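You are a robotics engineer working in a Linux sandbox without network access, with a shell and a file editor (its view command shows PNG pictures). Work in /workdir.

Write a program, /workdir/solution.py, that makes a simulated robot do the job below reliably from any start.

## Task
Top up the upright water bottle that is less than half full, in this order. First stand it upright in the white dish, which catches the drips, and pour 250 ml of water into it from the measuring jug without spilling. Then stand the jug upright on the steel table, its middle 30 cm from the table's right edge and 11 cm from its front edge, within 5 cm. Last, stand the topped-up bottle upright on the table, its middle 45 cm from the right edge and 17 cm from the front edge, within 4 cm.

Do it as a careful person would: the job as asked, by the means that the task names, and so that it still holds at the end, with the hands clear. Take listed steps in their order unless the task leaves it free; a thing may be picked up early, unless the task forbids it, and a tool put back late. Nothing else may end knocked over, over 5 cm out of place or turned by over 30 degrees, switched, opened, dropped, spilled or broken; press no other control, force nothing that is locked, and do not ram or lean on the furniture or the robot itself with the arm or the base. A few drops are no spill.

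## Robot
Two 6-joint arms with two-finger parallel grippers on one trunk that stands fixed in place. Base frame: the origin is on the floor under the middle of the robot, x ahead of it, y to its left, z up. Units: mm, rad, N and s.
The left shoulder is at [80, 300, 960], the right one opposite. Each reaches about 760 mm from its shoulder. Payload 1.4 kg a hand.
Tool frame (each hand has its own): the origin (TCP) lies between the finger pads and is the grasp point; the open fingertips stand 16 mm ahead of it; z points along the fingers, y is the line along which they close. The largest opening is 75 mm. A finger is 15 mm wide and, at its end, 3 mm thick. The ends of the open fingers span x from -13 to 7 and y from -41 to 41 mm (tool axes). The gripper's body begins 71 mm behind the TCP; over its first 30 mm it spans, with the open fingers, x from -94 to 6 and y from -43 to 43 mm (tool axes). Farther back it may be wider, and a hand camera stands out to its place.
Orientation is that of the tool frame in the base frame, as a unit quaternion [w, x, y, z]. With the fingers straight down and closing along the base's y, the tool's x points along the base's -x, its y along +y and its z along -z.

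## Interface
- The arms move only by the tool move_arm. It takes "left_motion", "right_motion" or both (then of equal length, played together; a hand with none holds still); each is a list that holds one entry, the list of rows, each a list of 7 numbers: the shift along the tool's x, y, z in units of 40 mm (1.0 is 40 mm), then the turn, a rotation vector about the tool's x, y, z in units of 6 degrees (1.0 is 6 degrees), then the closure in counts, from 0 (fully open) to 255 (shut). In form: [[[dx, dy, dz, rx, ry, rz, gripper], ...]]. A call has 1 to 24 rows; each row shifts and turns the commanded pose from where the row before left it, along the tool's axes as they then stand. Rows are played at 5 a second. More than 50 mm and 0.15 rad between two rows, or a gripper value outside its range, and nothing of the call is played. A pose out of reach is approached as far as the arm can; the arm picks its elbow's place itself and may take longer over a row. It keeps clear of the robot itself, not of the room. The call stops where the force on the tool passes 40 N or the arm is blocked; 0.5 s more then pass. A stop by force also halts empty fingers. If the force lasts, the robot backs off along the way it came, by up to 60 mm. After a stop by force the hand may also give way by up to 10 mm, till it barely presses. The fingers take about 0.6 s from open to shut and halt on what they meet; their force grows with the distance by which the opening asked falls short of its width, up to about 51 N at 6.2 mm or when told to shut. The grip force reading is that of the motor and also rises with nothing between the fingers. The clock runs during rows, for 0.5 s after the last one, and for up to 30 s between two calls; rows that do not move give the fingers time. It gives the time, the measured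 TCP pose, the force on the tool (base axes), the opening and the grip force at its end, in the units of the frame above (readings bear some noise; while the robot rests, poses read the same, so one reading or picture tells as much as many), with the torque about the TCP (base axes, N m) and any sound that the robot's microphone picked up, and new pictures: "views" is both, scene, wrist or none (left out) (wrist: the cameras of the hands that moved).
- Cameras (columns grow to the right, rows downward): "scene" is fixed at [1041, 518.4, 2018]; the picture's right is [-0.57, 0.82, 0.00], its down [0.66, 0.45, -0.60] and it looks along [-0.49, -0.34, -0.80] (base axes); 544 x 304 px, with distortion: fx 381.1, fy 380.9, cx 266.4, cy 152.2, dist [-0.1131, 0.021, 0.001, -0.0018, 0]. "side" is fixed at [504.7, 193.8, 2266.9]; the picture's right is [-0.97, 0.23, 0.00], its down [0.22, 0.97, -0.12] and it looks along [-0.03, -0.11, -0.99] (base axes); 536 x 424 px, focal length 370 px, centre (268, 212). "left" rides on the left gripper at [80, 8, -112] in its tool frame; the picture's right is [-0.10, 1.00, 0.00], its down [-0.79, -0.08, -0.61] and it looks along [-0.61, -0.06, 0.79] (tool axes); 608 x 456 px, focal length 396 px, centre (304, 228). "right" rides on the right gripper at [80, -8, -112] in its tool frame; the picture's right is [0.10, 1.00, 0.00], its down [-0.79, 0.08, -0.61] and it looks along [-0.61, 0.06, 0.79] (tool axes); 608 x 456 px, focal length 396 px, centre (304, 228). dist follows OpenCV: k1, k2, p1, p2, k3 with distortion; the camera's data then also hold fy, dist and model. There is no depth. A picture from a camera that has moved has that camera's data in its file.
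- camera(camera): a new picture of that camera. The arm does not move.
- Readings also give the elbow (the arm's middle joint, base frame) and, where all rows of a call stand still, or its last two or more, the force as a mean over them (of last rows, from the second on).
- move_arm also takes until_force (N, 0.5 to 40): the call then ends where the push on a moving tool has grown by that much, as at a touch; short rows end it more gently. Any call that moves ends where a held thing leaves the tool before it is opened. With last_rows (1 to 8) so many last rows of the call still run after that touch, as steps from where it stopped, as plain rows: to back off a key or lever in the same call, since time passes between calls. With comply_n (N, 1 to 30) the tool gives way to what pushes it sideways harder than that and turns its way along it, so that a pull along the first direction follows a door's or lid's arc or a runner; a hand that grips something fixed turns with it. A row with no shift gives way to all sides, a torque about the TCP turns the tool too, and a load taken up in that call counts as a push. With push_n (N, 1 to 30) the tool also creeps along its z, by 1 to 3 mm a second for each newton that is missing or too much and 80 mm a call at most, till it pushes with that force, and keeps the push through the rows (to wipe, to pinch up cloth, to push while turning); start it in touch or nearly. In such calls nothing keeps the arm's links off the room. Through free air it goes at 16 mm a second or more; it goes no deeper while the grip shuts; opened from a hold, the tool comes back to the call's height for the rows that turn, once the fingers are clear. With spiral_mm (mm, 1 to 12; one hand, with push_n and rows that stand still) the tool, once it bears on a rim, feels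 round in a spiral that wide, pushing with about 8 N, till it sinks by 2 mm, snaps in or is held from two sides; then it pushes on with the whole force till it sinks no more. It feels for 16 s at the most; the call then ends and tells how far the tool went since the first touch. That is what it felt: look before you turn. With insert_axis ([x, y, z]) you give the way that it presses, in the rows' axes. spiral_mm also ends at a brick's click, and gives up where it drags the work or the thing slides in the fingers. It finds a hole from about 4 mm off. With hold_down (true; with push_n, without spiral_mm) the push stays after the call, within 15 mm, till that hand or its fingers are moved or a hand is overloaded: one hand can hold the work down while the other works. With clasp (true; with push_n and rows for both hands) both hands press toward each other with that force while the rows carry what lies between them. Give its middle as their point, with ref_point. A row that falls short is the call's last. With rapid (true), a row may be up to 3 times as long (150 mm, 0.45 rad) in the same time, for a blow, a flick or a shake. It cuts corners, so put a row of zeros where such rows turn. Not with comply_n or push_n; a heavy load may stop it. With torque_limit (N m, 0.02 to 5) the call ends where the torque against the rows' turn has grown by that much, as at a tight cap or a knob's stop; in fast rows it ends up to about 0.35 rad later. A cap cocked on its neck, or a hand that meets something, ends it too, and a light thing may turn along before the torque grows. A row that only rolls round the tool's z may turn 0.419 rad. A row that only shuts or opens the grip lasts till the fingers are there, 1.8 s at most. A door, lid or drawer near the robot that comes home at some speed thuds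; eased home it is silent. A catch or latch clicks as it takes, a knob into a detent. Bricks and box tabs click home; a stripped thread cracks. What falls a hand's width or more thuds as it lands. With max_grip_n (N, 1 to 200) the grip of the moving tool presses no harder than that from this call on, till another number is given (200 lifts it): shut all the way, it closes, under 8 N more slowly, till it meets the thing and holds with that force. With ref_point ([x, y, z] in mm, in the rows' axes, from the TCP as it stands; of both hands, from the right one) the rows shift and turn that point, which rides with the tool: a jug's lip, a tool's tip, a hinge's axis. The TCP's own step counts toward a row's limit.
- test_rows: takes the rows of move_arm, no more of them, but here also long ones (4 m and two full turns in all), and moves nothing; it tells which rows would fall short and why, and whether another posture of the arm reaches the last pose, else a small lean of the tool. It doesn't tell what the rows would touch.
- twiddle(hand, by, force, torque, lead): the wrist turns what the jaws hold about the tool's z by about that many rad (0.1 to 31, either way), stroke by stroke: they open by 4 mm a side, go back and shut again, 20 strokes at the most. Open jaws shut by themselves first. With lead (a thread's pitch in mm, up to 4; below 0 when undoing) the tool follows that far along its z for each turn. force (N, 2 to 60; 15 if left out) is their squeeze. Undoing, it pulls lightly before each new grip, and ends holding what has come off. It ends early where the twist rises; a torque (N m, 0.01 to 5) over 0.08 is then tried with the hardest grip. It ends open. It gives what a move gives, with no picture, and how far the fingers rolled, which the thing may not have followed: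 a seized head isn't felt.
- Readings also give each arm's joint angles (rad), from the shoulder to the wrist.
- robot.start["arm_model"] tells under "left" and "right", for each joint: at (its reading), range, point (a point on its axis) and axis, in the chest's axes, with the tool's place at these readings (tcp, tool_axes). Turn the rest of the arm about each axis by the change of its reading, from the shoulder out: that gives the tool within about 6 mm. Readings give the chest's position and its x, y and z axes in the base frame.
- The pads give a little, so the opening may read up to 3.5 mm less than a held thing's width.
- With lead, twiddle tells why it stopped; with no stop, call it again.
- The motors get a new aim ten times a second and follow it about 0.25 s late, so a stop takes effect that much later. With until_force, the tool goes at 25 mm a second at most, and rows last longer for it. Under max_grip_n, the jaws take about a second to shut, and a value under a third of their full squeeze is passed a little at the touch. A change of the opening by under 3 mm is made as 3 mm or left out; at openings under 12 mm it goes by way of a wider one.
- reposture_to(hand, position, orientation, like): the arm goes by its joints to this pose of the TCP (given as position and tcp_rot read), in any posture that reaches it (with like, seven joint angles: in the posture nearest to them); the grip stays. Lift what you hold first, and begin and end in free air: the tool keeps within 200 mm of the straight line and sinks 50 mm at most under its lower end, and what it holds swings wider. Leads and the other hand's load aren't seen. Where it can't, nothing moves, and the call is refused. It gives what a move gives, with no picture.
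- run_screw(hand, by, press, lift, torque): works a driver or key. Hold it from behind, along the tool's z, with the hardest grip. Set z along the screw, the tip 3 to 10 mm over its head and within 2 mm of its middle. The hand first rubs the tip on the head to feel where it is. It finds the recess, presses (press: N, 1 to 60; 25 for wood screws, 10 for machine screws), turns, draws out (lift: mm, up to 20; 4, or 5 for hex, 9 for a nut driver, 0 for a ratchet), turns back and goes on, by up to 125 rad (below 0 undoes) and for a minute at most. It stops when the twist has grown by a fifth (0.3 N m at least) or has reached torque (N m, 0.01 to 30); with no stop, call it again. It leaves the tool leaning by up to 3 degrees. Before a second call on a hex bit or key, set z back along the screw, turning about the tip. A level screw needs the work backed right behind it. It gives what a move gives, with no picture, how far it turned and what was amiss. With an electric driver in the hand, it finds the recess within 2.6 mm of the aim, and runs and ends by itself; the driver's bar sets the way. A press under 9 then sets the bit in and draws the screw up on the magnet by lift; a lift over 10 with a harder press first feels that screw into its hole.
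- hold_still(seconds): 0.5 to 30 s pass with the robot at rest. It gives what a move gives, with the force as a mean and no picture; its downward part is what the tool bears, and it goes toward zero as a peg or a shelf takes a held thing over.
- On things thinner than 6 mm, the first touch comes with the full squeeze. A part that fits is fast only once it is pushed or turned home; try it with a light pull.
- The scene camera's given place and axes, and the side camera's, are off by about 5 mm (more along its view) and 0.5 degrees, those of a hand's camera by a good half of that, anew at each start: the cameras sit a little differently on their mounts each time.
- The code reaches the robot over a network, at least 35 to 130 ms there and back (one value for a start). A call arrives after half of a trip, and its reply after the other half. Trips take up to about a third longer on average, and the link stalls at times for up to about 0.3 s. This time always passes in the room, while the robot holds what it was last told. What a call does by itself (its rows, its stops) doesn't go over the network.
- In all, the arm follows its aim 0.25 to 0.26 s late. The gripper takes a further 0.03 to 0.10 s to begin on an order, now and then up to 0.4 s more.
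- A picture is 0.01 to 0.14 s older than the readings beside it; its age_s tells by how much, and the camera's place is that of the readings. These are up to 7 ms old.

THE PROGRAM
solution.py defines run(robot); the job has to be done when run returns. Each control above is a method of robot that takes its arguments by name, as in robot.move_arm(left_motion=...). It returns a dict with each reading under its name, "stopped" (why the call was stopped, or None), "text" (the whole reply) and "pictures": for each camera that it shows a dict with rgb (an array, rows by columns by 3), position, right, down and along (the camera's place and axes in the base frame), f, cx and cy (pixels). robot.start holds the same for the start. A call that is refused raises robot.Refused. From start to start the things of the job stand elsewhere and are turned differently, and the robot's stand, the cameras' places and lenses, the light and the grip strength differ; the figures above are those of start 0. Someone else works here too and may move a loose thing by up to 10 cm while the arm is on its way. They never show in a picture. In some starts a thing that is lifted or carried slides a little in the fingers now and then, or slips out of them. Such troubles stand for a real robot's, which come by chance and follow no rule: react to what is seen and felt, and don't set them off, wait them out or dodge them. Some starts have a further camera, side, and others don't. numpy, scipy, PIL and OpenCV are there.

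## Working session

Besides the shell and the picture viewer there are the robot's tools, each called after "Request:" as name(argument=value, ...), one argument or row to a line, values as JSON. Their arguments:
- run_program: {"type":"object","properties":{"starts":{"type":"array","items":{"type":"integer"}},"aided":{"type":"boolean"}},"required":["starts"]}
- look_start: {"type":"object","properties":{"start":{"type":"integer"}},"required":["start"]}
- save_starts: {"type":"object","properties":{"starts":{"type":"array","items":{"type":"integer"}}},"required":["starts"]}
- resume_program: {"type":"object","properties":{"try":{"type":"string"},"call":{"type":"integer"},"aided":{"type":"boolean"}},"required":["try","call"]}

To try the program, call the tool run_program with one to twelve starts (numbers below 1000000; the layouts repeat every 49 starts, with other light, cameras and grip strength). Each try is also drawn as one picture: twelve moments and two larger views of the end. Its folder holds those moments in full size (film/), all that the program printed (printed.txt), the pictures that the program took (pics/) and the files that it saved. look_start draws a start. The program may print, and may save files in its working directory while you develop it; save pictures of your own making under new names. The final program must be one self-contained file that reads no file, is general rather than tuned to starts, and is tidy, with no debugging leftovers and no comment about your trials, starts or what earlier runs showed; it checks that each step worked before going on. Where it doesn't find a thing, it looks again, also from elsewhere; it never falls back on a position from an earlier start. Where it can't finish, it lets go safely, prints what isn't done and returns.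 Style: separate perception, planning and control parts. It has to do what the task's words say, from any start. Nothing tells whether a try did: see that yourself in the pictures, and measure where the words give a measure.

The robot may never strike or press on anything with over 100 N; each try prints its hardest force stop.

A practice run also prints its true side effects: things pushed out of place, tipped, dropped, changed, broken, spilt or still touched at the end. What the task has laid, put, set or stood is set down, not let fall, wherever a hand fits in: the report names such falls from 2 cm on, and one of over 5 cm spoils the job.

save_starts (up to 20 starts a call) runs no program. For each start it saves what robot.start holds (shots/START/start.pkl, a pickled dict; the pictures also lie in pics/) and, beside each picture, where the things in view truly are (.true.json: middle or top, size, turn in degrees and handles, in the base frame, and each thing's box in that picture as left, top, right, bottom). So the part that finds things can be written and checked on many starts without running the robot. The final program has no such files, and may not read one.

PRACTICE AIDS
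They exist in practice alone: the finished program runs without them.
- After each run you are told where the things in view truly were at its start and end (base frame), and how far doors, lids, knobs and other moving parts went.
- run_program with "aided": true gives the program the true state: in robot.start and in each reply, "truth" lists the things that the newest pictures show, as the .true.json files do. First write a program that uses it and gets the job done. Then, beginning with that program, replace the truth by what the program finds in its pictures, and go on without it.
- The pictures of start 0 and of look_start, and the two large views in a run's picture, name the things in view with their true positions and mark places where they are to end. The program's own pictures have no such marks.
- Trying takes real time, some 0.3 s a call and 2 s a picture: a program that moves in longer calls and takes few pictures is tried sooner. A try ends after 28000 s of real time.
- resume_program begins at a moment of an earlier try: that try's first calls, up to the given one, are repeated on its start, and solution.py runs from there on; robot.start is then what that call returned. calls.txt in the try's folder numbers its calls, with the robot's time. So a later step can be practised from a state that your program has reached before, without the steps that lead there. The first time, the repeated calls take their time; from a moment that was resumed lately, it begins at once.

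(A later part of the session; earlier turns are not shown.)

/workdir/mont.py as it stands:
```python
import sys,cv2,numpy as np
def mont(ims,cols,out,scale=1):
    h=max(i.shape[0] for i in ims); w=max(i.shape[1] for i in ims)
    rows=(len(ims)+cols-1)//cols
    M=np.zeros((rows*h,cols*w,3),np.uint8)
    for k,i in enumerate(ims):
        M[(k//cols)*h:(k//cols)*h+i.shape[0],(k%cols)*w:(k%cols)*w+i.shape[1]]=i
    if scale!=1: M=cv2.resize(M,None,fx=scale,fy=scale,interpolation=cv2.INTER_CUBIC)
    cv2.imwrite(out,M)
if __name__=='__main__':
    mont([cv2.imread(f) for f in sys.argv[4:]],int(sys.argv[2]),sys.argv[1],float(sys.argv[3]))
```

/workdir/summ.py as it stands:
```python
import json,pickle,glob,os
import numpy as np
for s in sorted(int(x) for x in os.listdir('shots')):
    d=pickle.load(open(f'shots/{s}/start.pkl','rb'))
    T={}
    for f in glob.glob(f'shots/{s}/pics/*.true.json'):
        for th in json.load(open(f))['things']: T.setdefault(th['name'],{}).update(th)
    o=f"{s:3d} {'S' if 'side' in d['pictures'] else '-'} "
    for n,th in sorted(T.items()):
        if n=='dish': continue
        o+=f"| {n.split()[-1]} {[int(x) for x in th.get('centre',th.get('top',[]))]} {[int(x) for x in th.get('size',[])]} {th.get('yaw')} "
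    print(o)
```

View /workdir/v/a.png

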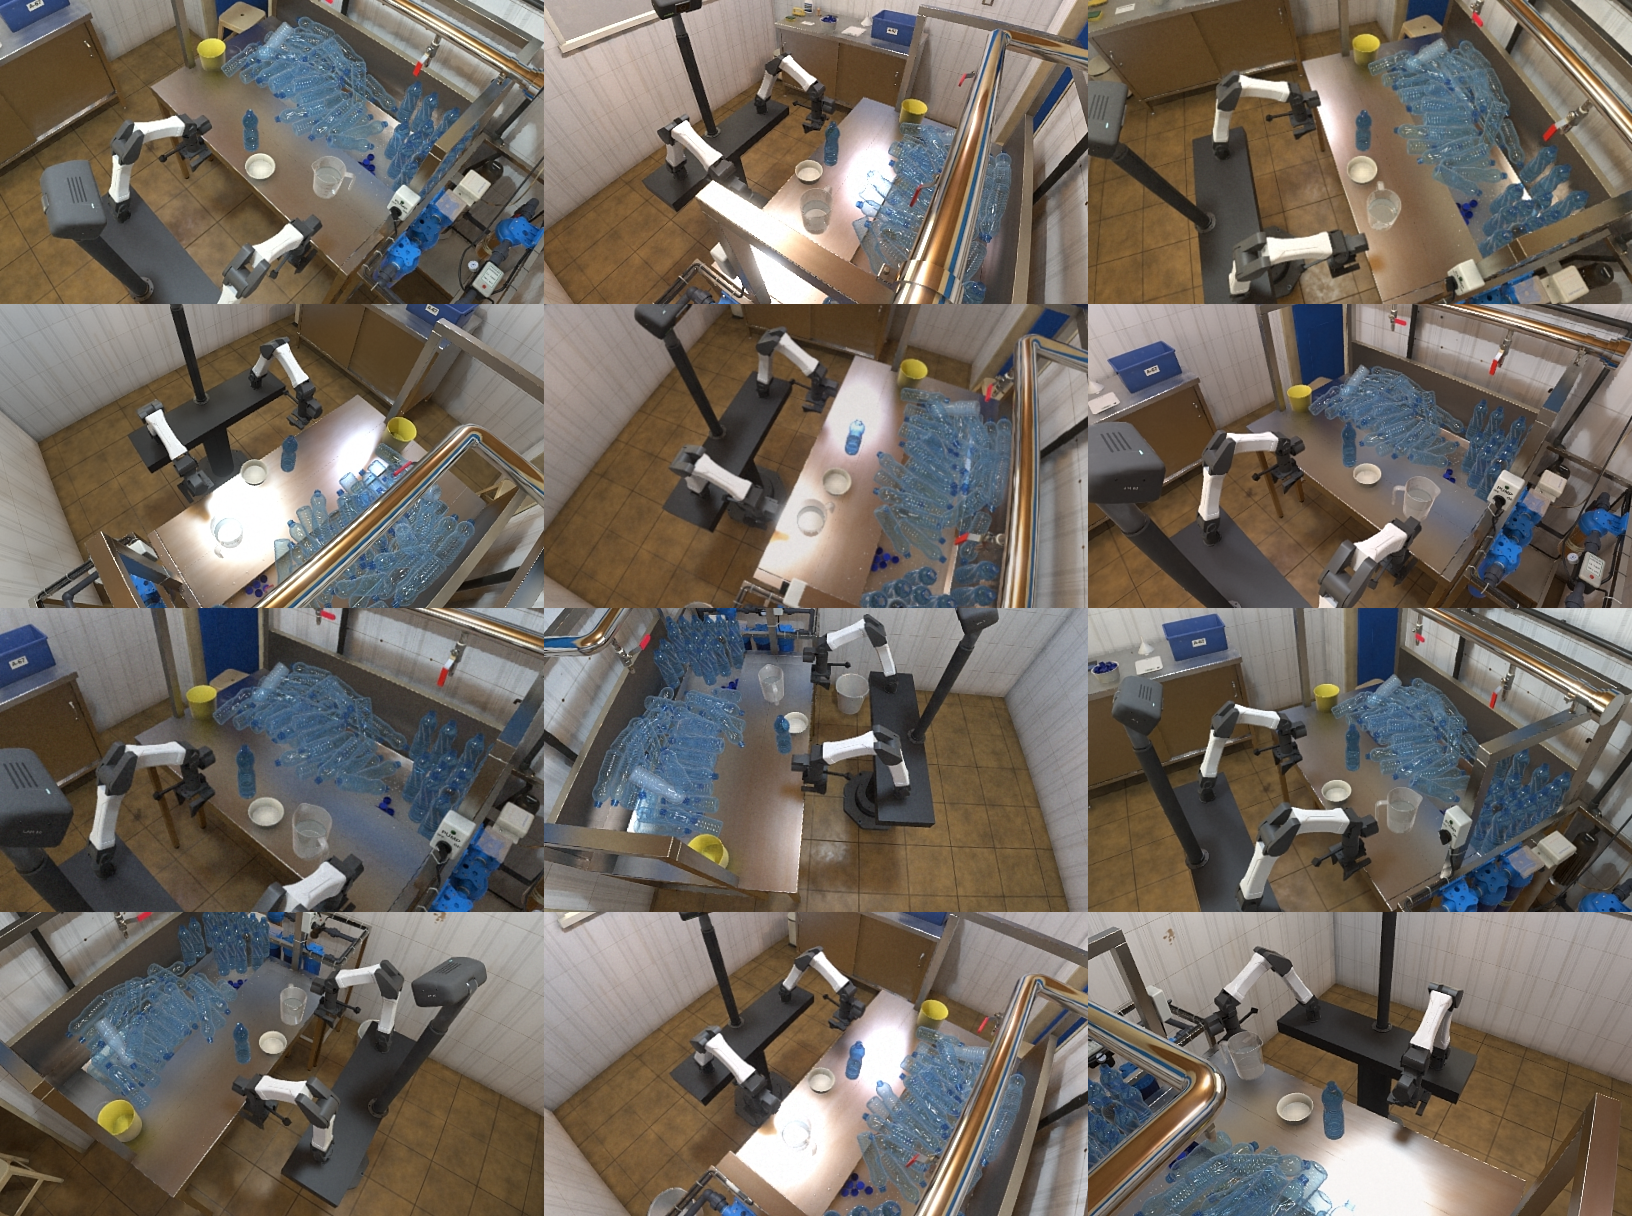

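View /workdir/v/b.png

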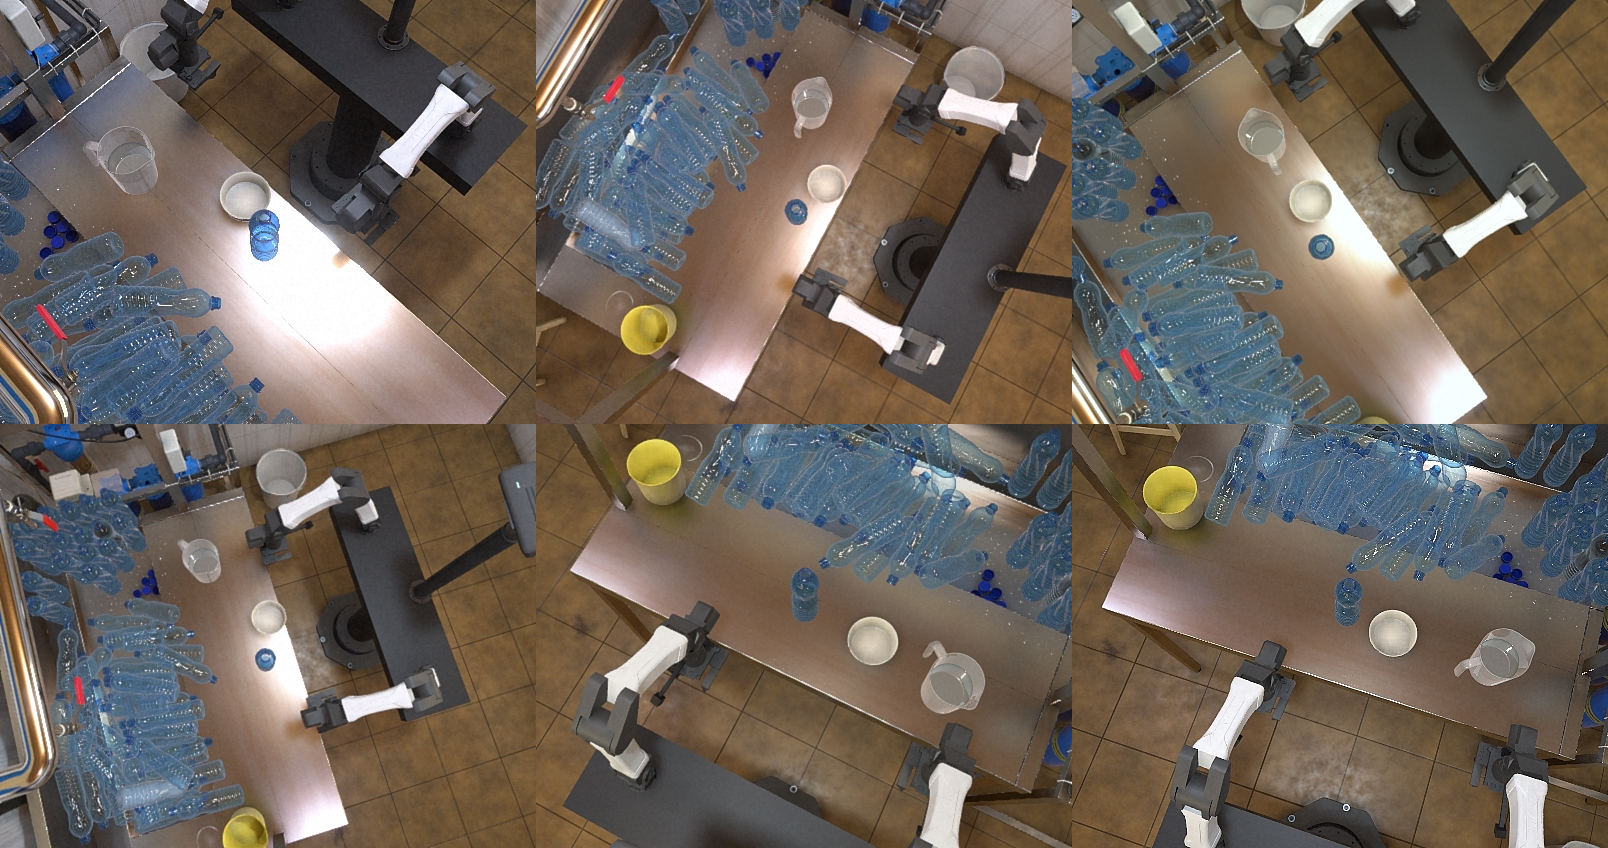

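```bash
cd /workdir
cat > kin.py <<'E'
import numpy as np
from scipy.spatial.transform import Rotation as Rot
def rotv(v):
    v=np.asarray(v,float); a=np.linalg.norm(v)
    if a<1e-12: return np.eye(3)
    x,y,z=v/a; K=np.array([[0,-z,y],[z,0,-x],[-y,x,0]])
    return np.eye(3)+np.sin(a)*K+(1-np.cos(a))*K@K
def logr(R): return Rot.from_matrix(R).as_rotvec()
def pose(R,p):
    T=np.eye(4);T[:3,:3]=R;T[:3,3]=p;return T
IDX=[0,1,3,4,5,6]
class Kin:
    def __init__(s,m,chest=(0,0,960)):
        s.q0=np.array(m['at'])[IDX]; s.lim=np.array(m['range'])[IDX]
        s.pt=np.array(m['point'])[IDX]+chest; a=np.array(m['axis'])[IDX]; s.ax=a/np.linalg.norm(a,axis=1)[:,None]
        U,_,V=np.linalg.svd(np.array(m['tool_axes']).T); s.R0=U@V; s.p0=np.array(m['tcp'])+chest
    def fk(s,q,full=False):
        R=np.eye(3);t=np.zeros(3);P=[];A=[]
        for i in range(6):
            P.append(R@s.pt[i]+t);A.append(R@s.ax[i])
            Ri=rotv(s.ax[i]*(q[i]-s.q0[i])); t=t+R@(s.pt[i]-Ri@s.pt[i]); R=R@Ri
        T=pose(R@s.R0,R@s.p0+t)
        return (T,np.array(P),np.array(A)) if full else T
    def ik(s,T,q,it=60,margin=0.0):
        q=np.array(q,float)
        for k in range(it):
            F,P,A=s.fk(q,True)
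            e=np.r_[T[:3,3]-F[:3,3],200*logr(T[:3,:3]@F[:3,:3].T)]
            if np.linalg.norm(e)<0.05: break
            J=np.vstack([np.cross(A,F[:3,3]-P).T,200*A.T])
            dq=np.linalg.solve(J.T@J+25*np.eye(6),J.T@e)
            dq*=min(1,0.4/np.abs(dq).max())
            q=np.clip(q+dq,s.lim[:,0]+margin,s.lim[:,1]-margin)
        return q,np.linalg.norm(e)
E
cat > t1.py <<'E'
import pickle,numpy as np
from kin import *
np.set_printoptions(precision=2,suppress=True,linewidth=150)
d=pickle.load(open('shots/0/start.pkl','rb'))
for h in ('left','right'):
    k=Kin(d['arm_model'][h])
    for q in ([0,0,0.0,0,np.pi/2,0],[0,0,np.pi/2,0,np.pi/2,0],[0,np.pi/2,0.0,0,np.pi/2,0],[0.3,0,np.pi/2,0,np.pi/2+0.3,0.3]):
        T,P,A=k.fk(q,True); print(h,q);print(T[:3]);print(np.c_[P,A])
E
python3 t1.py
```

```text
left [0, 0, 0.0, 0, 1.5707963267948966, 0]
[[   1.      0.      0.     64.1 ]
 [  -0.      1.     -0.    299.99]
 [  -0.      0.      1.   1709.42]]
[[  60.    300.    919.1     0.      0.     -1.  ]
 [  80.    299.94  960.      0.      1.      0.  ]
 [  80.02  299.95 1224.05    0.      1.     -0.  ]
 [  20.03  300.02 1469.07    0.      1.      0.  ]
 [ -19.46  300.02 1543.1    -1.      0.      0.  ]
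 [  20.03  300.05 1578.37    0.      0.     -1.  ]]
left [0, 0, 1.5707963267948966, 0, 1.5707963267948966, 0]
[[  -0.      0.      1.    565.39]
 [  -0.      1.     -0.    299.95]
 [  -1.     -0.     -0.   1239.97]]
[[  60.    300.    919.1     0.      0.     -1.  ]
 [  80.    299.94  960.      0.      1.      0.  ]
 [  80.02  299.95 1224.05    0.      1.     -0.  ]
 [ 325.04  299.99 1284.04    0.      1.     -0.  ]
 [ 399.06  299.98 1323.53    0.     -0.      1.  ]
 [ 434.34  300.02 1284.04   -1.      0.     -0.  ]]
left [0, 1.5707963267948966, 0.0, 0, 1.5707963267948966, 0]
[[ -0.     0.     1.   829.42]
 [ -0.     1.    -0.   299.92]
 [ -1.    -0.    -0.   975.9 ]]
[[  60.    300.    919.1     0.      0.     -1.  ]
 [  80.    299.94  960.      0.      1.      0.  ]
 [ 344.05  299.92  959.98    0.      1.     -0.  ]
 [ 589.07  299.97 1019.97    0.      1.     -0.  ]
 [ 663.1   299.96 1059.46    0.     -0.      1.  ]
 [ 698.37  299.99 1019.97   -1.      0.     -0.  ]]
left [0.3, 0, 1.5707963267948966, 0, 1.8707963267948966, 0.3]
[[  -0.      0.      1.    550.24]
 [  -0.3     0.96   -0.    186.72]
 [  -0.96   -0.3    -0.   1241.96]]
[[  60.    300.    919.1     0.      0.     -1.  ]
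 [  79.09  294.04  960.      0.3     0.96    0.  ]
 [  79.11  294.03 1224.05    0.3     0.96   -0.  ]
 [ 313.2   221.67 1284.04    0.3     0.96   -0.  ]
 [ 383.91  199.78 1323.53    0.     -0.      1.  ]
 [ 419.19  199.82 1284.04   -1.      0.     -0.  ]]
right [0, 0, 0.0, 0, 1.5707963267948966, 0]
[[   1.     -0.      0.     64.08]
 [   0.      1.     -0.   -300.04]
 [  -0.      0.      1.   1709.35]]
[[  60.   -300.    919.1     0.      0.      1.  ]
 [  80.   -300.    960.      0.      1.      0.  ]
 [  80.03 -300.02 1224.05    0.      1.      0.  ]
 [  20.08 -299.98 1469.01    0.      1.     -0.  ]
 [ -19.46 -299.98 1543.06    1.     -0.      0.  ]
 [  20.06 -300.04 1578.32    0.     -0.      1.  ]]
right [0, 0, 1.5707963267948966, 0, 1.5707963267948966, 0]
[[  -0.      0.      1.    565.33]
 [   0.      1.     -0.   -300.05]
 [  -1.      0.     -0.   1240.  ]]
[[  60.   -300.    919.1     0.      0.      1.  ]
 [  80.   -300.    960.      0.      1.      0.  ]
 [  80.03 -300.02 1224.05    0.      1.      0.  ]
 [ 325.   -299.98 1284.      0.      1.      0.  ]
 [ 399.05 -299.99 1323.54    0.     -0.     -1.  ]
 [ 434.3  -300.05 1284.02    1.     -0.     -0.  ]]
right [0, 1.5707963267948966, 0.0, 0, 1.5707963267948966, 0]
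[[  -0.      0.      1.    829.35]
 [   0.      1.     -0.   -300.05]
 [  -1.      0.     -0.    975.92]]
[[  60.   -300.    919.1     0.      0.      1.  ]
 [  80.   -300.    960.      0.      1.      0.  ]
 [ 344.05 -300.03  959.97    0.      1.     -0.  ]
 [ 589.01 -299.99 1019.92    0.      1.     -0.  ]
 [ 663.06 -299.99 1059.46    0.     -0.     -1.  ]
 [ 698.32 -300.05 1019.94    1.     -0.     -0.  ]]
right [0.3, 0, 1.5707963267948966, 0, 1.8707963267948966, 0.3]
[[  -0.      0.      1.    550.19]
 [   0.3     0.96   -0.   -186.84]
 [  -0.96    0.3    -0.   1241.97]]
[[  60.   -300.    919.1     0.      0.      1.  ]
 [  79.11 -294.09  960.     -0.3     0.96    0.  ]
 [  79.15 -294.1  1224.05   -0.3     0.96    0.  ]
 [ 313.16 -221.67 1284.     -0.3     0.96    0.  ]
 [ 383.9  -199.79 1323.54    0.      0.     -1.  ]
 [ 419.16 -199.85 1284.02    1.     -0.     -0.  ]]
```

```bash
cd /workdir; cat > ctl0.py <<'E'
import json, cv2
np.set_printoptions(precision=2,suppress=True,linewidth=160)
def qpose(p,q): return pose(Rot.from_quat([q[1],q[2],q[3],q[0]]).as_matrix(),np.array(p,float))
def unit(v): v=np.asarray(v,float); return v/np.linalg.norm(v)
def inv(T): return np.linalg.inv(T)
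CAM={'left':pose(np.array([[-.1,1,0],[-.79,-.08,-.61],[-.61,-.06,.79]]).T,[80,8,-112]),'right':pose(np.array([[.1,1,0],[-.79,.08,-.61],[-.61,.06,.79]]).T,[80,-8,-112])}
for h in CAM:
    U,_,V=np.linalg.svd(CAM[h][:3,:3]); CAM[h][:3,:3]=U@V
class Arm:
    def __init__(s,robot,h):
        s.r=robot;s.h=h;s.k=Kin(robot.start['arm_model'][h]) if 'arm_model' in robot.start else None;s.take(robot.start);s.cmd=s.T.copy();s.g=0
    def take(s,r):
        s.last=r
        s.T=qpose(r[s.h+'_position'],r[s.h+'_tcp_rot']);s.q=np.array(r[s.h+'_joint angles'])[IDX]
        s.F=np.array(r[s.h+'_force']);s.w=r[s.h+'_gripper_width']
    def path(s,Ts,g=None,**kw):
        if g is not None: s.g=g
        rows=[];c=s.cmd
        for T in Ts:
            D=inv(c)@T; rows.append([*(D[:3,3]/40),*(logr(D[:3,:3])/np.radians(6)),s.g]);c=T
        for i in range(0,len(rows),24):
            r=s.r.move_arm(**{s.h+'_motion':[[[float(x) for x in w] for w in rows[i:i+24]]]},**kw)
            s.take(r)
            if r['stopped']: print('STOPPED',r['stopped']); s.cmd=s.T.copy(); return r
        s.cmd=c
        return r
    def line(s,T,g=None,v=35,w=0.12,**kw):
        A=s.cmd;d=T[:3,3]-A[:3,3];r=logr(A[:3,:3].T@T[:3,:3])
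        n=max(1,int(np.ceil(max(np.linalg.norm(d)/v,np.linalg.norm(r)/w))))
        return s.path([pose(A[:3,:3]@rotv(r*i/n),A[:3,3]+d*i/n) for i in range(1,n+1)],g,**kw)
    def joint(s,q,**kw):
        q0,_=s.k.ik(s.cmd,s.q); n=1
        while True:
            Ts=[s.k.fk(q0+(q-q0)*i/n) for i in range(n+1)]
            if all(np.linalg.norm(a[:3,3]-b[:3,3])<40 and np.linalg.norm(logr(a[:3,:3].T@b[:3,:3]))<0.13 for a,b in zip(Ts,Ts[1:])): break
            n+=1
        return s.path(Ts[1:],**kw)
    def err(s,tag=''):
        print(tag,s.h,'clock',s.last['clock'],'cmd',s.cmd[:3,3],'err',s.T[:3,3]-s.cmd[:3,3],'rot',np.degrees(logr(s.T[:3,:3]@s.cmd[:3,:3].T)),'q',s.q,'F',s.F,'w',s.w)
    def lookpose(s,c,t,prefer=0):
        a=unit(np.array(t,float)-c);best=None
        r0=unit(np.cross([0,0,1],a)) if abs(a[2])<.99 else np.array([0,1.,0])
        for roll in np.radians(np.arange(-180,180,15)):
            r=rotv(a*roll)@r0; T=pose(np.c_[r,np.cross(a,r),a],c)@inv(CAM[s.h])
            q,e=s.k.ik(T,[0,0.3,1.6,0,1.57,0],margin=0.08)
            low=min((T@[x,y,z,1])[2] for x,y,z in [(0,40,16),(0,-40,16),(-94,43,-71),(-94,-43,-71),(105,0,-112),(-44,0,-200)])
            if e<1 and low>930:
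                c_=abs((roll-prefer+np.pi)%(2*np.pi)-np.pi)
                if best is None or c_<best[0]: best=(c_,T,q)
        return best
def truth(r,name):
    return [t for t in (r['truth']['things'] if isinstance(r['truth'],dict) else r['truth']) if t['name']==name][0]
E
cat > ex1.py <<'E'
def run(robot):
    print(robot.start['truth'])
    L,R=Arm(robot,'left'),Arm(robot,'right')
    for a in (L,R):
        T=a.cmd.copy();T[:3,3]+=[-60,0,280]; T[:3,:3]=rotv([0,-0.35,0])@T[:3,:3]
        r=a.line(T);a.err('up')
        r=a.line(T);a.err('same')
        r=a.line(T,views='wrist');a.err('same')
    print(r['text']); print(r.keys())
    j=np.array(truth(robot.start,'measuring jug')['centre']);b=np.array(truth(robot.start,'part-filled water bottle')['centre'])
    for a,c,t in [(R,j+[-200,-60,230],j),(R,j+[-80,-20,270],j),(R,j+[-200,-120,150],j),(R,j+[-260,-60,30],j),(R,j+[-260,60,100],j),
                  (L,b+[-250,100,200],b),(L,b+[-230,130,60],b),(L,b+[-230,130,0],b),(L,b+[-170,100,160],b+[0,0,100])]:
        p=a.lookpose(c,t)
        if p is None: print('no',c);continue
        a.joint(p[2],views='wrist');a.err('look')
E
cat kin.py ctl0.py ex1.py > solution.py
```

```text
(no output)
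```

Request:
run_program(
  starts=[3],
  aided=true,
)

```text
start 3: the program crashed; ended at 8 s after 7 calls; force stops 0; side effects: none; picture: runs/003_start3/film.png
truly, at the start (base frame, mm): part-filled water bottle middle [663.0, 129.0, 1007.0], turned 106.0 degrees; dish top [615.0, 2.0, 894.0], turned -12.0 degrees; measuring jug middle [626.0, -191.0, 962.0], turned 77.0 degrees; filling table apron top [635.0, 120.0, 890.0], turned -90.0 degrees; white plastic dish middle [615.0, 2.0, 910.0], turned -12.0 degrees
truly, at the end (base frame, mm): part-filled water bottle middle [663.0, 129.0, 1007.0], turned 106.0 degrees; dish top [615.0, 2.0, 894.0], turned -12.0 degrees; measuring jug middle [626.0, -191.0, 962.0], turned 77.0 degrees; filling table apron top [635.0, 120.0, 890.0], turned -90.0 degrees; pump switch middle [684.0, -519.0, 1179.0], turned to -0.0 degrees (shut 0.0, open 90.0); white plastic dish middle [615.0, 2.0, 910.0], turned -12.0 degrees
truly, parts that move: pump switch turns from 0 (shut) to 90 (open) degrees: -0 at the start, -0 to -0 on the way, -0 at the end
6.3 cmd [ 333.5 -303.2 1164.5] err [ 17.1  -0.3 -78.8] rot [-0.12  5.36  0.02] q [-0.01  0.1   1.27  1.53  1.58 -0.01] F [-0.5 -0.6 -3.2] w 75.2
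same right clock 7.1 cmd [ 333.5 -303.2 1164.5] err [ 17.2  -0.3 -78.7] rot [-0.12  5.36  0.02] q [-0.01  0.1   1.27  1.53  1.58 -0.01] F [-0.5 -0.5 -2.5] w 75.2
clock: 7.1
left_position: [352.6, 304.1, 1089.6]
left_tcp_rot: [0.129, -0.001, 0.992, 0.003]
left_force: [-0.3, -0.1, -2.9]
left_mean force: [-0.31, -0.34, -2.47]
left_ft_torque: [0.02, -0.04, -0.01]
left_gripper_width: 75.2
left_finger_force: 0.1
left_joint angles: [-0.009, 0.103, 0.0, 1.255, 1.525, 1.576, -0.009]
left_elbow: [107.1, 299.9, 1223.1]
right_position: [350.7, -303.5, 1085.8]
right_tcp_rot: [0.12, 0.0, 0.993, -0.004]
right_force: [-0.5, -0.5, -2.5]
right_mean force: [-0.57, -0.76, -2.45]
right_ft_torque: [0.01, -0.03, 0.02]
right_gripper_width: 75.2
right_finger_force: 0.1
right_joint angles: [-0.007, 0.105, 0.0, 1.269, 1.527, 1.58, -0.007]
right_elbow: [107.1, -299.9, 1222.9]
right joints allow a turn about the tool's z of: [2.094, -2.094]
chest position: [-0.1, 0.1, 960.0]
chest axes: [[1.0, 0.0, 0.0], [0.0, 1.0, 0.0], [0.0, 0.0, 1.0]]
dict_keys(['stopped', 'text', 'clock', 'left_position', 'left_tcp_rot', 'left_force', 'left_mean force', 'left_ft_torque', 'left_gripper_width', 'left_finger_force', 'left_joint angles', 'left_elbow', 'right_position', 'right_tcp_rot', 'right_force', 'right_mean force', 'right_ft_torque', 'right_gripper_width', 'right_finger_force', 'right_joint angles', 'right_elbow', "right joints allow a turn about the tool's z of", 'chest position', 'chest axes', 'truth', 'pictures'])
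Traceback (most recent call last):
  File "solution.py", line 101, in run
    a.joint(p[2],views='wrist');a.err('look')
    ~~~~~~~^^^^^^^^^^^^^^^^^^^^
  File "solution.py", line 71, in joint
    return s.path(Ts[1:],**kw)
           ~~~~~~^^^^^^^^^^^^^
  File "solution.py", line 56, in path
    r=s.r.move_arm(**{s.h+'_motion':[[[float(x) for x in w] for w in rows[i:i+24]]]},**kw)
Refused: row 1 steps farther than a row can; nothing moved
```

```bash
cd /workdir; ls runs/*; head -c 3000 runs/003_start3/printed.txt; cat runs/003_start3/calls.txt | cut -c1-300
python3 - <<'E'
import re
s=open('ex1.py').read()
s=s.replace("T[:3,3]+=[-60,0,280]; T[:3,:3]=rotv([0,-0.35,0])@T[:3,:3]","T[:3,3]+=[-20,0,200]; T[:3,:3]=rotv([0,-0.6,0])@T[:3,:3]").replace("print(r['text']); print(r.keys())","pass").replace("print(robot.start['truth'])","")
open('ex1.py','w').write(s)
E
cat kin.py ctl0.py ex1.py > solution.py
```

```text
calls.txt
film
film.png
pics
printed.txt
solution.py
[{'name': 'part-filled water bottle', 'centre': [663.0, 129.0, 1007.0], 'size': [65.0, 62.0, 234.0], 'yaw': 106.0, 'tilt': 0, 'foot_top_z': [890.0, 1124.0]}, {'name': 'dish', 'top': [615.0, 2.0, 894.0], 'size': [74.0, 74.0], 'yaw': -12.0}, {'name': 'measuring jug', 'centre': [626.0, -191.0, 962.0], 'size': [173.0, 120.0, 145.0], 'yaw': 77.0, 'tilt': 0, 'foot_top_z': [890.0, 1035.0], 'handles': [[644.0, -112.0, 970.0]]}, {'name': 'filling table apron', 'top': [635.0, 120.0, 890.0], 'size': [1100.0, 200.0], 'yaw': -90.0}, {'name': 'white plastic dish', 'centre': [615.0, 2.0, 910.0], 'size': [122.0, 119.0, 41.0], 'yaw': -12.0, 'tilt': 0, 'foot_top_z': [890.0, 931.0]}]
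up left clock 2.0 cmd [ 337.1  303.2 1165.4] err [ 15.5   0.7 -76.1] rot [-0.01  5.46  0.06] q [-0.01  0.1   1.25  1.52  1.58 -0.01] F [-1.7 -0.4 -4.9] w 75.2
same left clock 2.8 cmd [ 337.1  303.2 1165.4] err [ 15.5   0.8 -76.1] rot [-0.01  5.46  0.06] q [-0.01  0.1   1.25  1.52  1.58 -0.01] F [ 0.1 -0.3 -2.7] w 75.2
same left clock 3.5 cmd [ 337.1  303.2 1165.4] err [ 15.5   0.8 -76.1] rot [-0.01  5.46  0.06] q [-0.01  0.1   1.25  1.52  1.58 -0.01] F [-0.4 -0.5 -2.5] w 75.2
up right clock 5.5 cmd [ 333.5 -303.2 1164.5] err [ 17.1  -0.4 -78.9] rot [-0.12  5.36  0.02] q [-0.01  0.1   1.27  1.53  1.58 -0.01] F [-2.1 -1.  -4. ] w 75.2
same right clock 6.3 cmd [ 333.5 -303.2 1164.5] err [ 17.1  -0.3 -78.8] rot [-0.12  5.36  0.02] q [-0.01  0.1   1.27  1.53  1.58 -0.01] F [-0.5 -0.6 -3.2] w 75.2
same right clock 7.1 cmd [ 333.5 -303.2 1164.5] err [ 17.2  -0.3 -78.7] rot [-0.12  5.36  0.02] q [-0.01  0.1   1.27  1.53  1.58 -0.01] F [-0.5 -0.5 -2.5] w 75.2
clock: 7.1
left_position: [352.6, 304.1, 1089.6]
left_tcp_rot: [0.129, -0.001, 0.992, 0.003]
left_force: [-0.3, -0.1, -2.9]
left_mean force: [-0.31, -0.34, -2.47]
left_ft_torque: [0.02, -0.04, -0.01]
left_gripper_width: 75.2
left_finger_force: 0.1
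left_joint angles: [-0.009, 0.103, 0.0, 1.255, 1.525, 1.576, -0.009]
left_elbow: [107.1, 299.9, 1223.1]
right_position: [350.7, -303.5, 1085.8]
right_tcp_rot: [0.12, 0.0, 0.993, -0.004]
right_force: [-0.5, -0.5, -2.5]
right_mean force: [-0.57, -0.76, -2.45]
right_ft_torque: [0.01, -0.03, 0.02]
right_gripper_width: 75.2
right_finger_force: 0.1
right_joint angles: [-0.007, 0.105, 0.0, 1.269, 1.527, 1.58, -0.007]
right_elbow: [107.1, -299.9, 1222.9]
right joints allow a turn about the tool's z of: [2.094, -2.094]
chest position: [-0.1, 0.1, 960.0]
chest axes: [[1.0, 0.0, 0.0], [0.0, 1.0, 0.0], [0.0, 0.0, 1.0]]
dict_keys(['stopped', 'text', 'clock', 'left_position', 'left_tcp_rot', 'left_force', 'left_mean force', 'left_ft_torque', 'left_gripper_width', 'left_finger_force', 'left_joint angles', 'left_elbow', 'right_position', 'right_tcp_rot', 'right_force', 'right_mean force', 'right_ft_torque', 'right_gripper_width', 'right_finger_force', 'right_joint angles', 'right_elbow', "right joints allow a turn about the tool's z of", 'chest position', 'chest axes', 'truth', 'pictures'])
Traceback (most recen1 2.0 s move_arm
2 2.8 s move_arm
3 3.5 s move_arm
4 5.5 s move_arm
5 6.3 s move_arm
6 7.1 s move_arm
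```

Request:
run_program(
  starts=[3],
  aided=true,
)

```text
start 3: the program ran to its end; ended at 30 s after 15 calls; force stops 0; side effects: none; picture: runs/004_start3/film.png
truly, at the start (base frame, mm): part-filled water bottle middle [663.0, 129.0, 1007.0], turned 106.0 degrees; dish top [615.0, 2.0, 894.0], turned -12.0 degrees; measuring jug middle [626.0, -191.0, 962.0], turned 77.0 degrees; filling table apron top [635.0, 120.0, 890.0], turned -90.0 degrees; white plastic dish middle [615.0, 2.0, 910.0], turned -12.0 degrees
truly, at the end (base frame, mm): part-filled water bottle middle [663.0, 129.0, 1007.0], turned 106.0 degrees; dish top [615.0, 2.0, 894.0], turned -12.0 degrees; measuring jug middle [626.0, -191.0, 962.0], turned 77.0 degrees; filling table apron top [635.0, 120.0, 890.0], turned -90.0 degrees; white plastic dish middle [615.0, 2.0, 910.0], turned -12.0 degrees; plastic bottle middle [895.0, 75.0, 963.0], turned -107.0 degrees; plastic bottle middle [980.0, 215.0, 1032.0], turned -97.0 degrees; plastic bottle middle [946.0, 11.0, 922.0], turned -109.0 degrees; plastic bottle middle [1030.0, 102.0, 1040.0], turned 64.0 degrees; plastic bottle middle [1021.0, 248.0, 986.0], turned 78.0 degrees; crushed bottle middle [1059.0, 158.0, 1060.0], turned 82.0 degrees; pump switch middle [684.0, -519.0, 1179.0], turned to -0.0 degrees (shut 0.0, open 90.0); plastic bottle middle [999.0, 175.0, 983.0], turned 79.0 degrees
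truly, parts that move: pump switch turns from 0 (shut) to 90 (open) degrees: -0 at the start, -0 to -0 on the way, -0 at the end
up left clock 1.8 cmd [ 377.1  303.2 1085.4] err [ 0.4 -0.3 -6.4] rot [-0.19  0.41  0.28] q [-0.01 -0.15  1.63  1.06  1.57 -0.  ] F [-2.5 -0.1 -4.8] w 75.2
same left clock 2.5 cmd [ 377.1  303.2 1085.4] err [ 0.  -0.2 -6.3] rot [-0.19  0.52  0.28] q [-0.01 -0.15  1.63  1.07  1.57 -0.  ] F [ 0.  -0.2 -2.4] w 75.2
same left clock 3.3 cmd [ 377.1  303.2 1085.4] err [ 0.  -0.1 -6.3] rot [-0.19  0.52  0.28] q [-0.01 -0.15  1.63  1.07  1.57 -0.  ] F [-0.9  0.6 -3.2] w 75.2
up right clock 5.1 cmd [ 373.5 -303.2 1084.5] err [ 0.3  0.3 -4.1] rot [-0.12  0.36 -0.05] q [-0.01 -0.15  1.62  1.09  1.58 -0.  ] F [-0.3 -1.5 -3.8] w 75.2
same right clock 5.9 cmd [ 373.5 -303.2 1084.5] err [-0.3  0.4 -4.7] rot [-0.12  0.47 -0.05] q [-0.01 -0.15  1.62  1.1   1.58 -0.01] F [ 0.1 -0.3 -1.4] w 75.2
same right clock 6.6 cmd [ 373.5 -303.2 1084.5] err [-0.3  0.4 -4.6] rot [-0.12  0.47 -0.05] q [-0.01 -0.15  1.62  1.1   1.58 -0.01] F [-0.4 -1.4 -1.6] w 75.2
look right clock 10.0 cmd [ 515.1 -229.1 1089.1] err [-3.3 -1.  -0.1] rot [ 0.52 -0.03 -0.14] q [ 0.45  0.49  1.04  1.19  2.27 -0.95] F [-5.4 -4.5 -2.6] w 75.2
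look right clock 12.5 cmd [ 588.23 -204.77 1100.91] err [-4.63 -0.23  2.99] rot [-0.27  0.12 -0.31] q [ 0.44  0.59  0.94  1.06  2.25 -1.9 ] F [-10.   -4.7  -5.8] w 75.2
look right clock 16.4 cmd [ 523.78 -253.69 1033.52] err [-0.78  1.59  2.88] rot [-0.46 -0.59  0.71] q [ 0.15  0.63  0.78  1.33  1.59 -0.48] F [7.5 1.9 5. ] w 75.2
look right clock 18.4 cmd [ 498.87 -220.27  971.83] err [ 1.43 -1.63 -2.73] rot [-0.48  0.56  0.26] q [0.15 0.15 1.86 0.33 1.52 0.04] F [5.4 1.2 1.6] w 75.2
look right clock 20.3 cmd [ 490.09 -159.56 1009.15] err [-0.79 -1.94  0.45] rot [ 0.23 -0.23  0.34] q [0.36 0.39 1.28 0.99 1.86 0.61] F [-6.7 -3.1 -3.2] w 75.2
look left clock 23.3 cmd [ 515.86  192.3  1122.86] err [-2.86  1.8   1.24] rot [-0.77 -0.14  0.33] q [ 0.49  0.61  0.65  1.38  2.17 -0.72] F [-8.3  6.5 -7. ] w 75.2
look left clock 26.0 cmd [ 549.    193.35 1031.8 ] err [-0.2  -1.55 -5.5 ] rot [ 0.31  0.55 -0.35] q [ 0.16  0.49  1.13  0.88  1.35 -0.18] F [ 7.9 -1.   3.6] w 75.2
look left clock 27.3 cmd [ 552.91  191.14 1002.19] err [-0.01  0.46 -5.19] rot [ 0.59  0.45 -0.04] q [ 0.13  0.32  1.61  0.36  1.28 -0.15] F [ 9.7 -2.3  2.2] w 75.2
look left clock 30.0 cmd [ 608.09  166.08 1124.54] err [-1.09  2.32  3.56] rot [-0.71 -0.35  0.03] q [ 0.43  0.58  0.87  0.74  2.04 -0.91] F [-3.9  1.7 -2.5] w 75.2
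```

```bash
cd /workdir; ls runs/004_start3/pics; python3 mont.py v/a.png 3 1 $(ls runs/004_start3/pics/*.png | grep -v 000_ | tail -9)
```

```text
000_left.json
000_left.png
000_right.json
000_right.png
000_scene.json
000_scene.png
000_side.json
000_side.png
003_left.json
003_left.png
007_right.json
007_right.png
008_right.json
008_right.png
009_right.json
009_right.png
011_right.json
011_right.png
012_right.json
012_right.png
014_right.json
014_right.png
015_left.json
015_left.png
016_left.json
016_left.png
018_left.json
018_left.png
019_left.json
019_left.png
```

View /workdir/v/a.png

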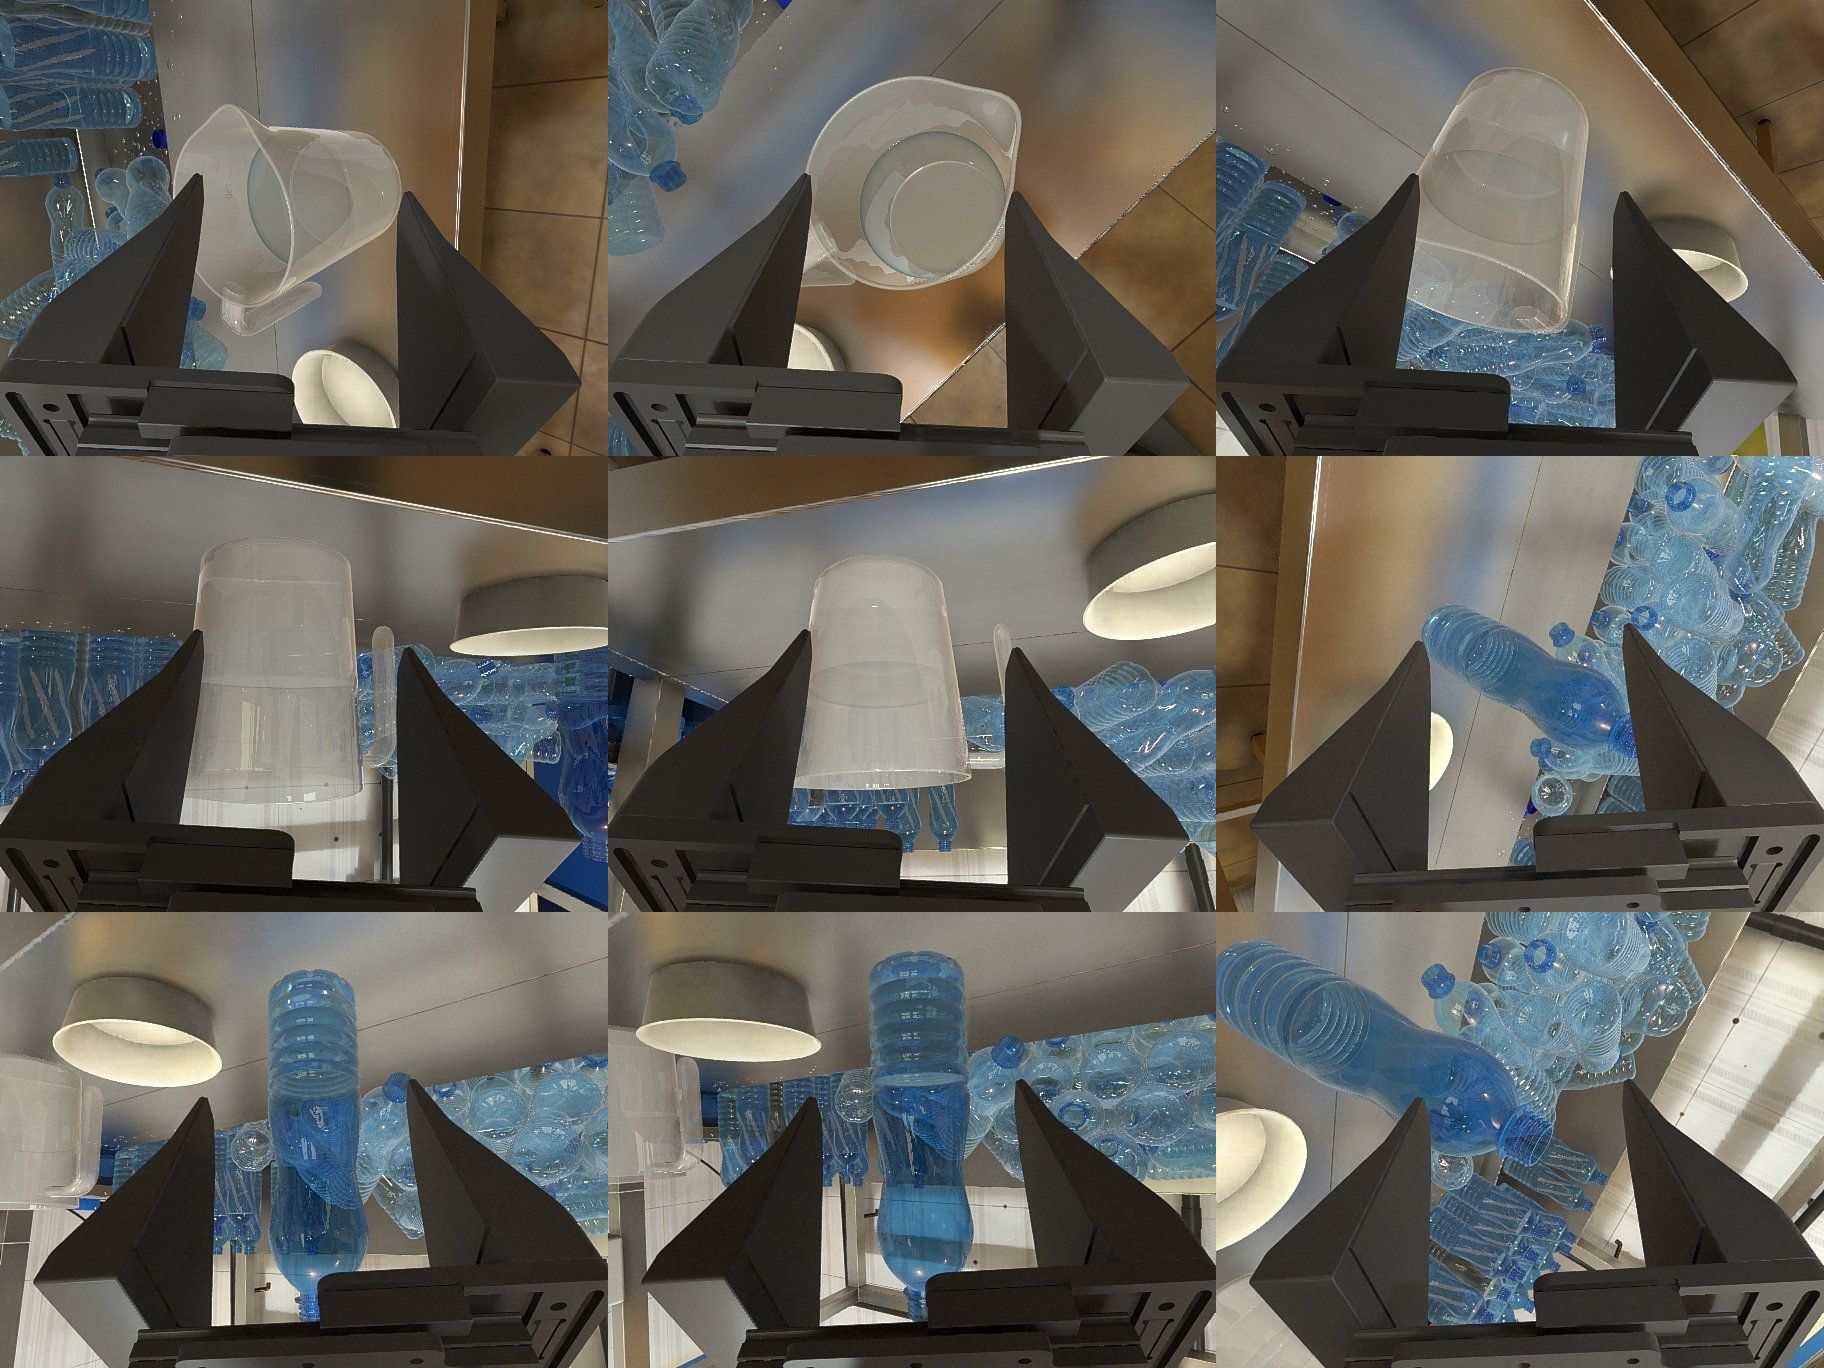

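```bash
cd /workdir; python3 - <<'E'
import cv2,numpy as np
from mont import mont
P='runs/004_start3/pics/'
def c(n,x0,y0,w,h,s,flip=True):
    i=cv2.imread(P+n+'.png')[y0:y0+h,x0:x0+w]
    i=cv2.resize(i,None,fx=s,fy=s,interpolation=cv2.INTER_CUBIC)
    return i[::-1,::-1] if flip else i
mont([c('008_right',160,80,270,270,2.6,False),c('009_right',170,50,270,270,2.6,False),c('012_right',160,80,270,270,2.6),c('019_left',90,30,270,270,2.6,False)],2,'v/a.png')
E
```

```text
(no output)
```

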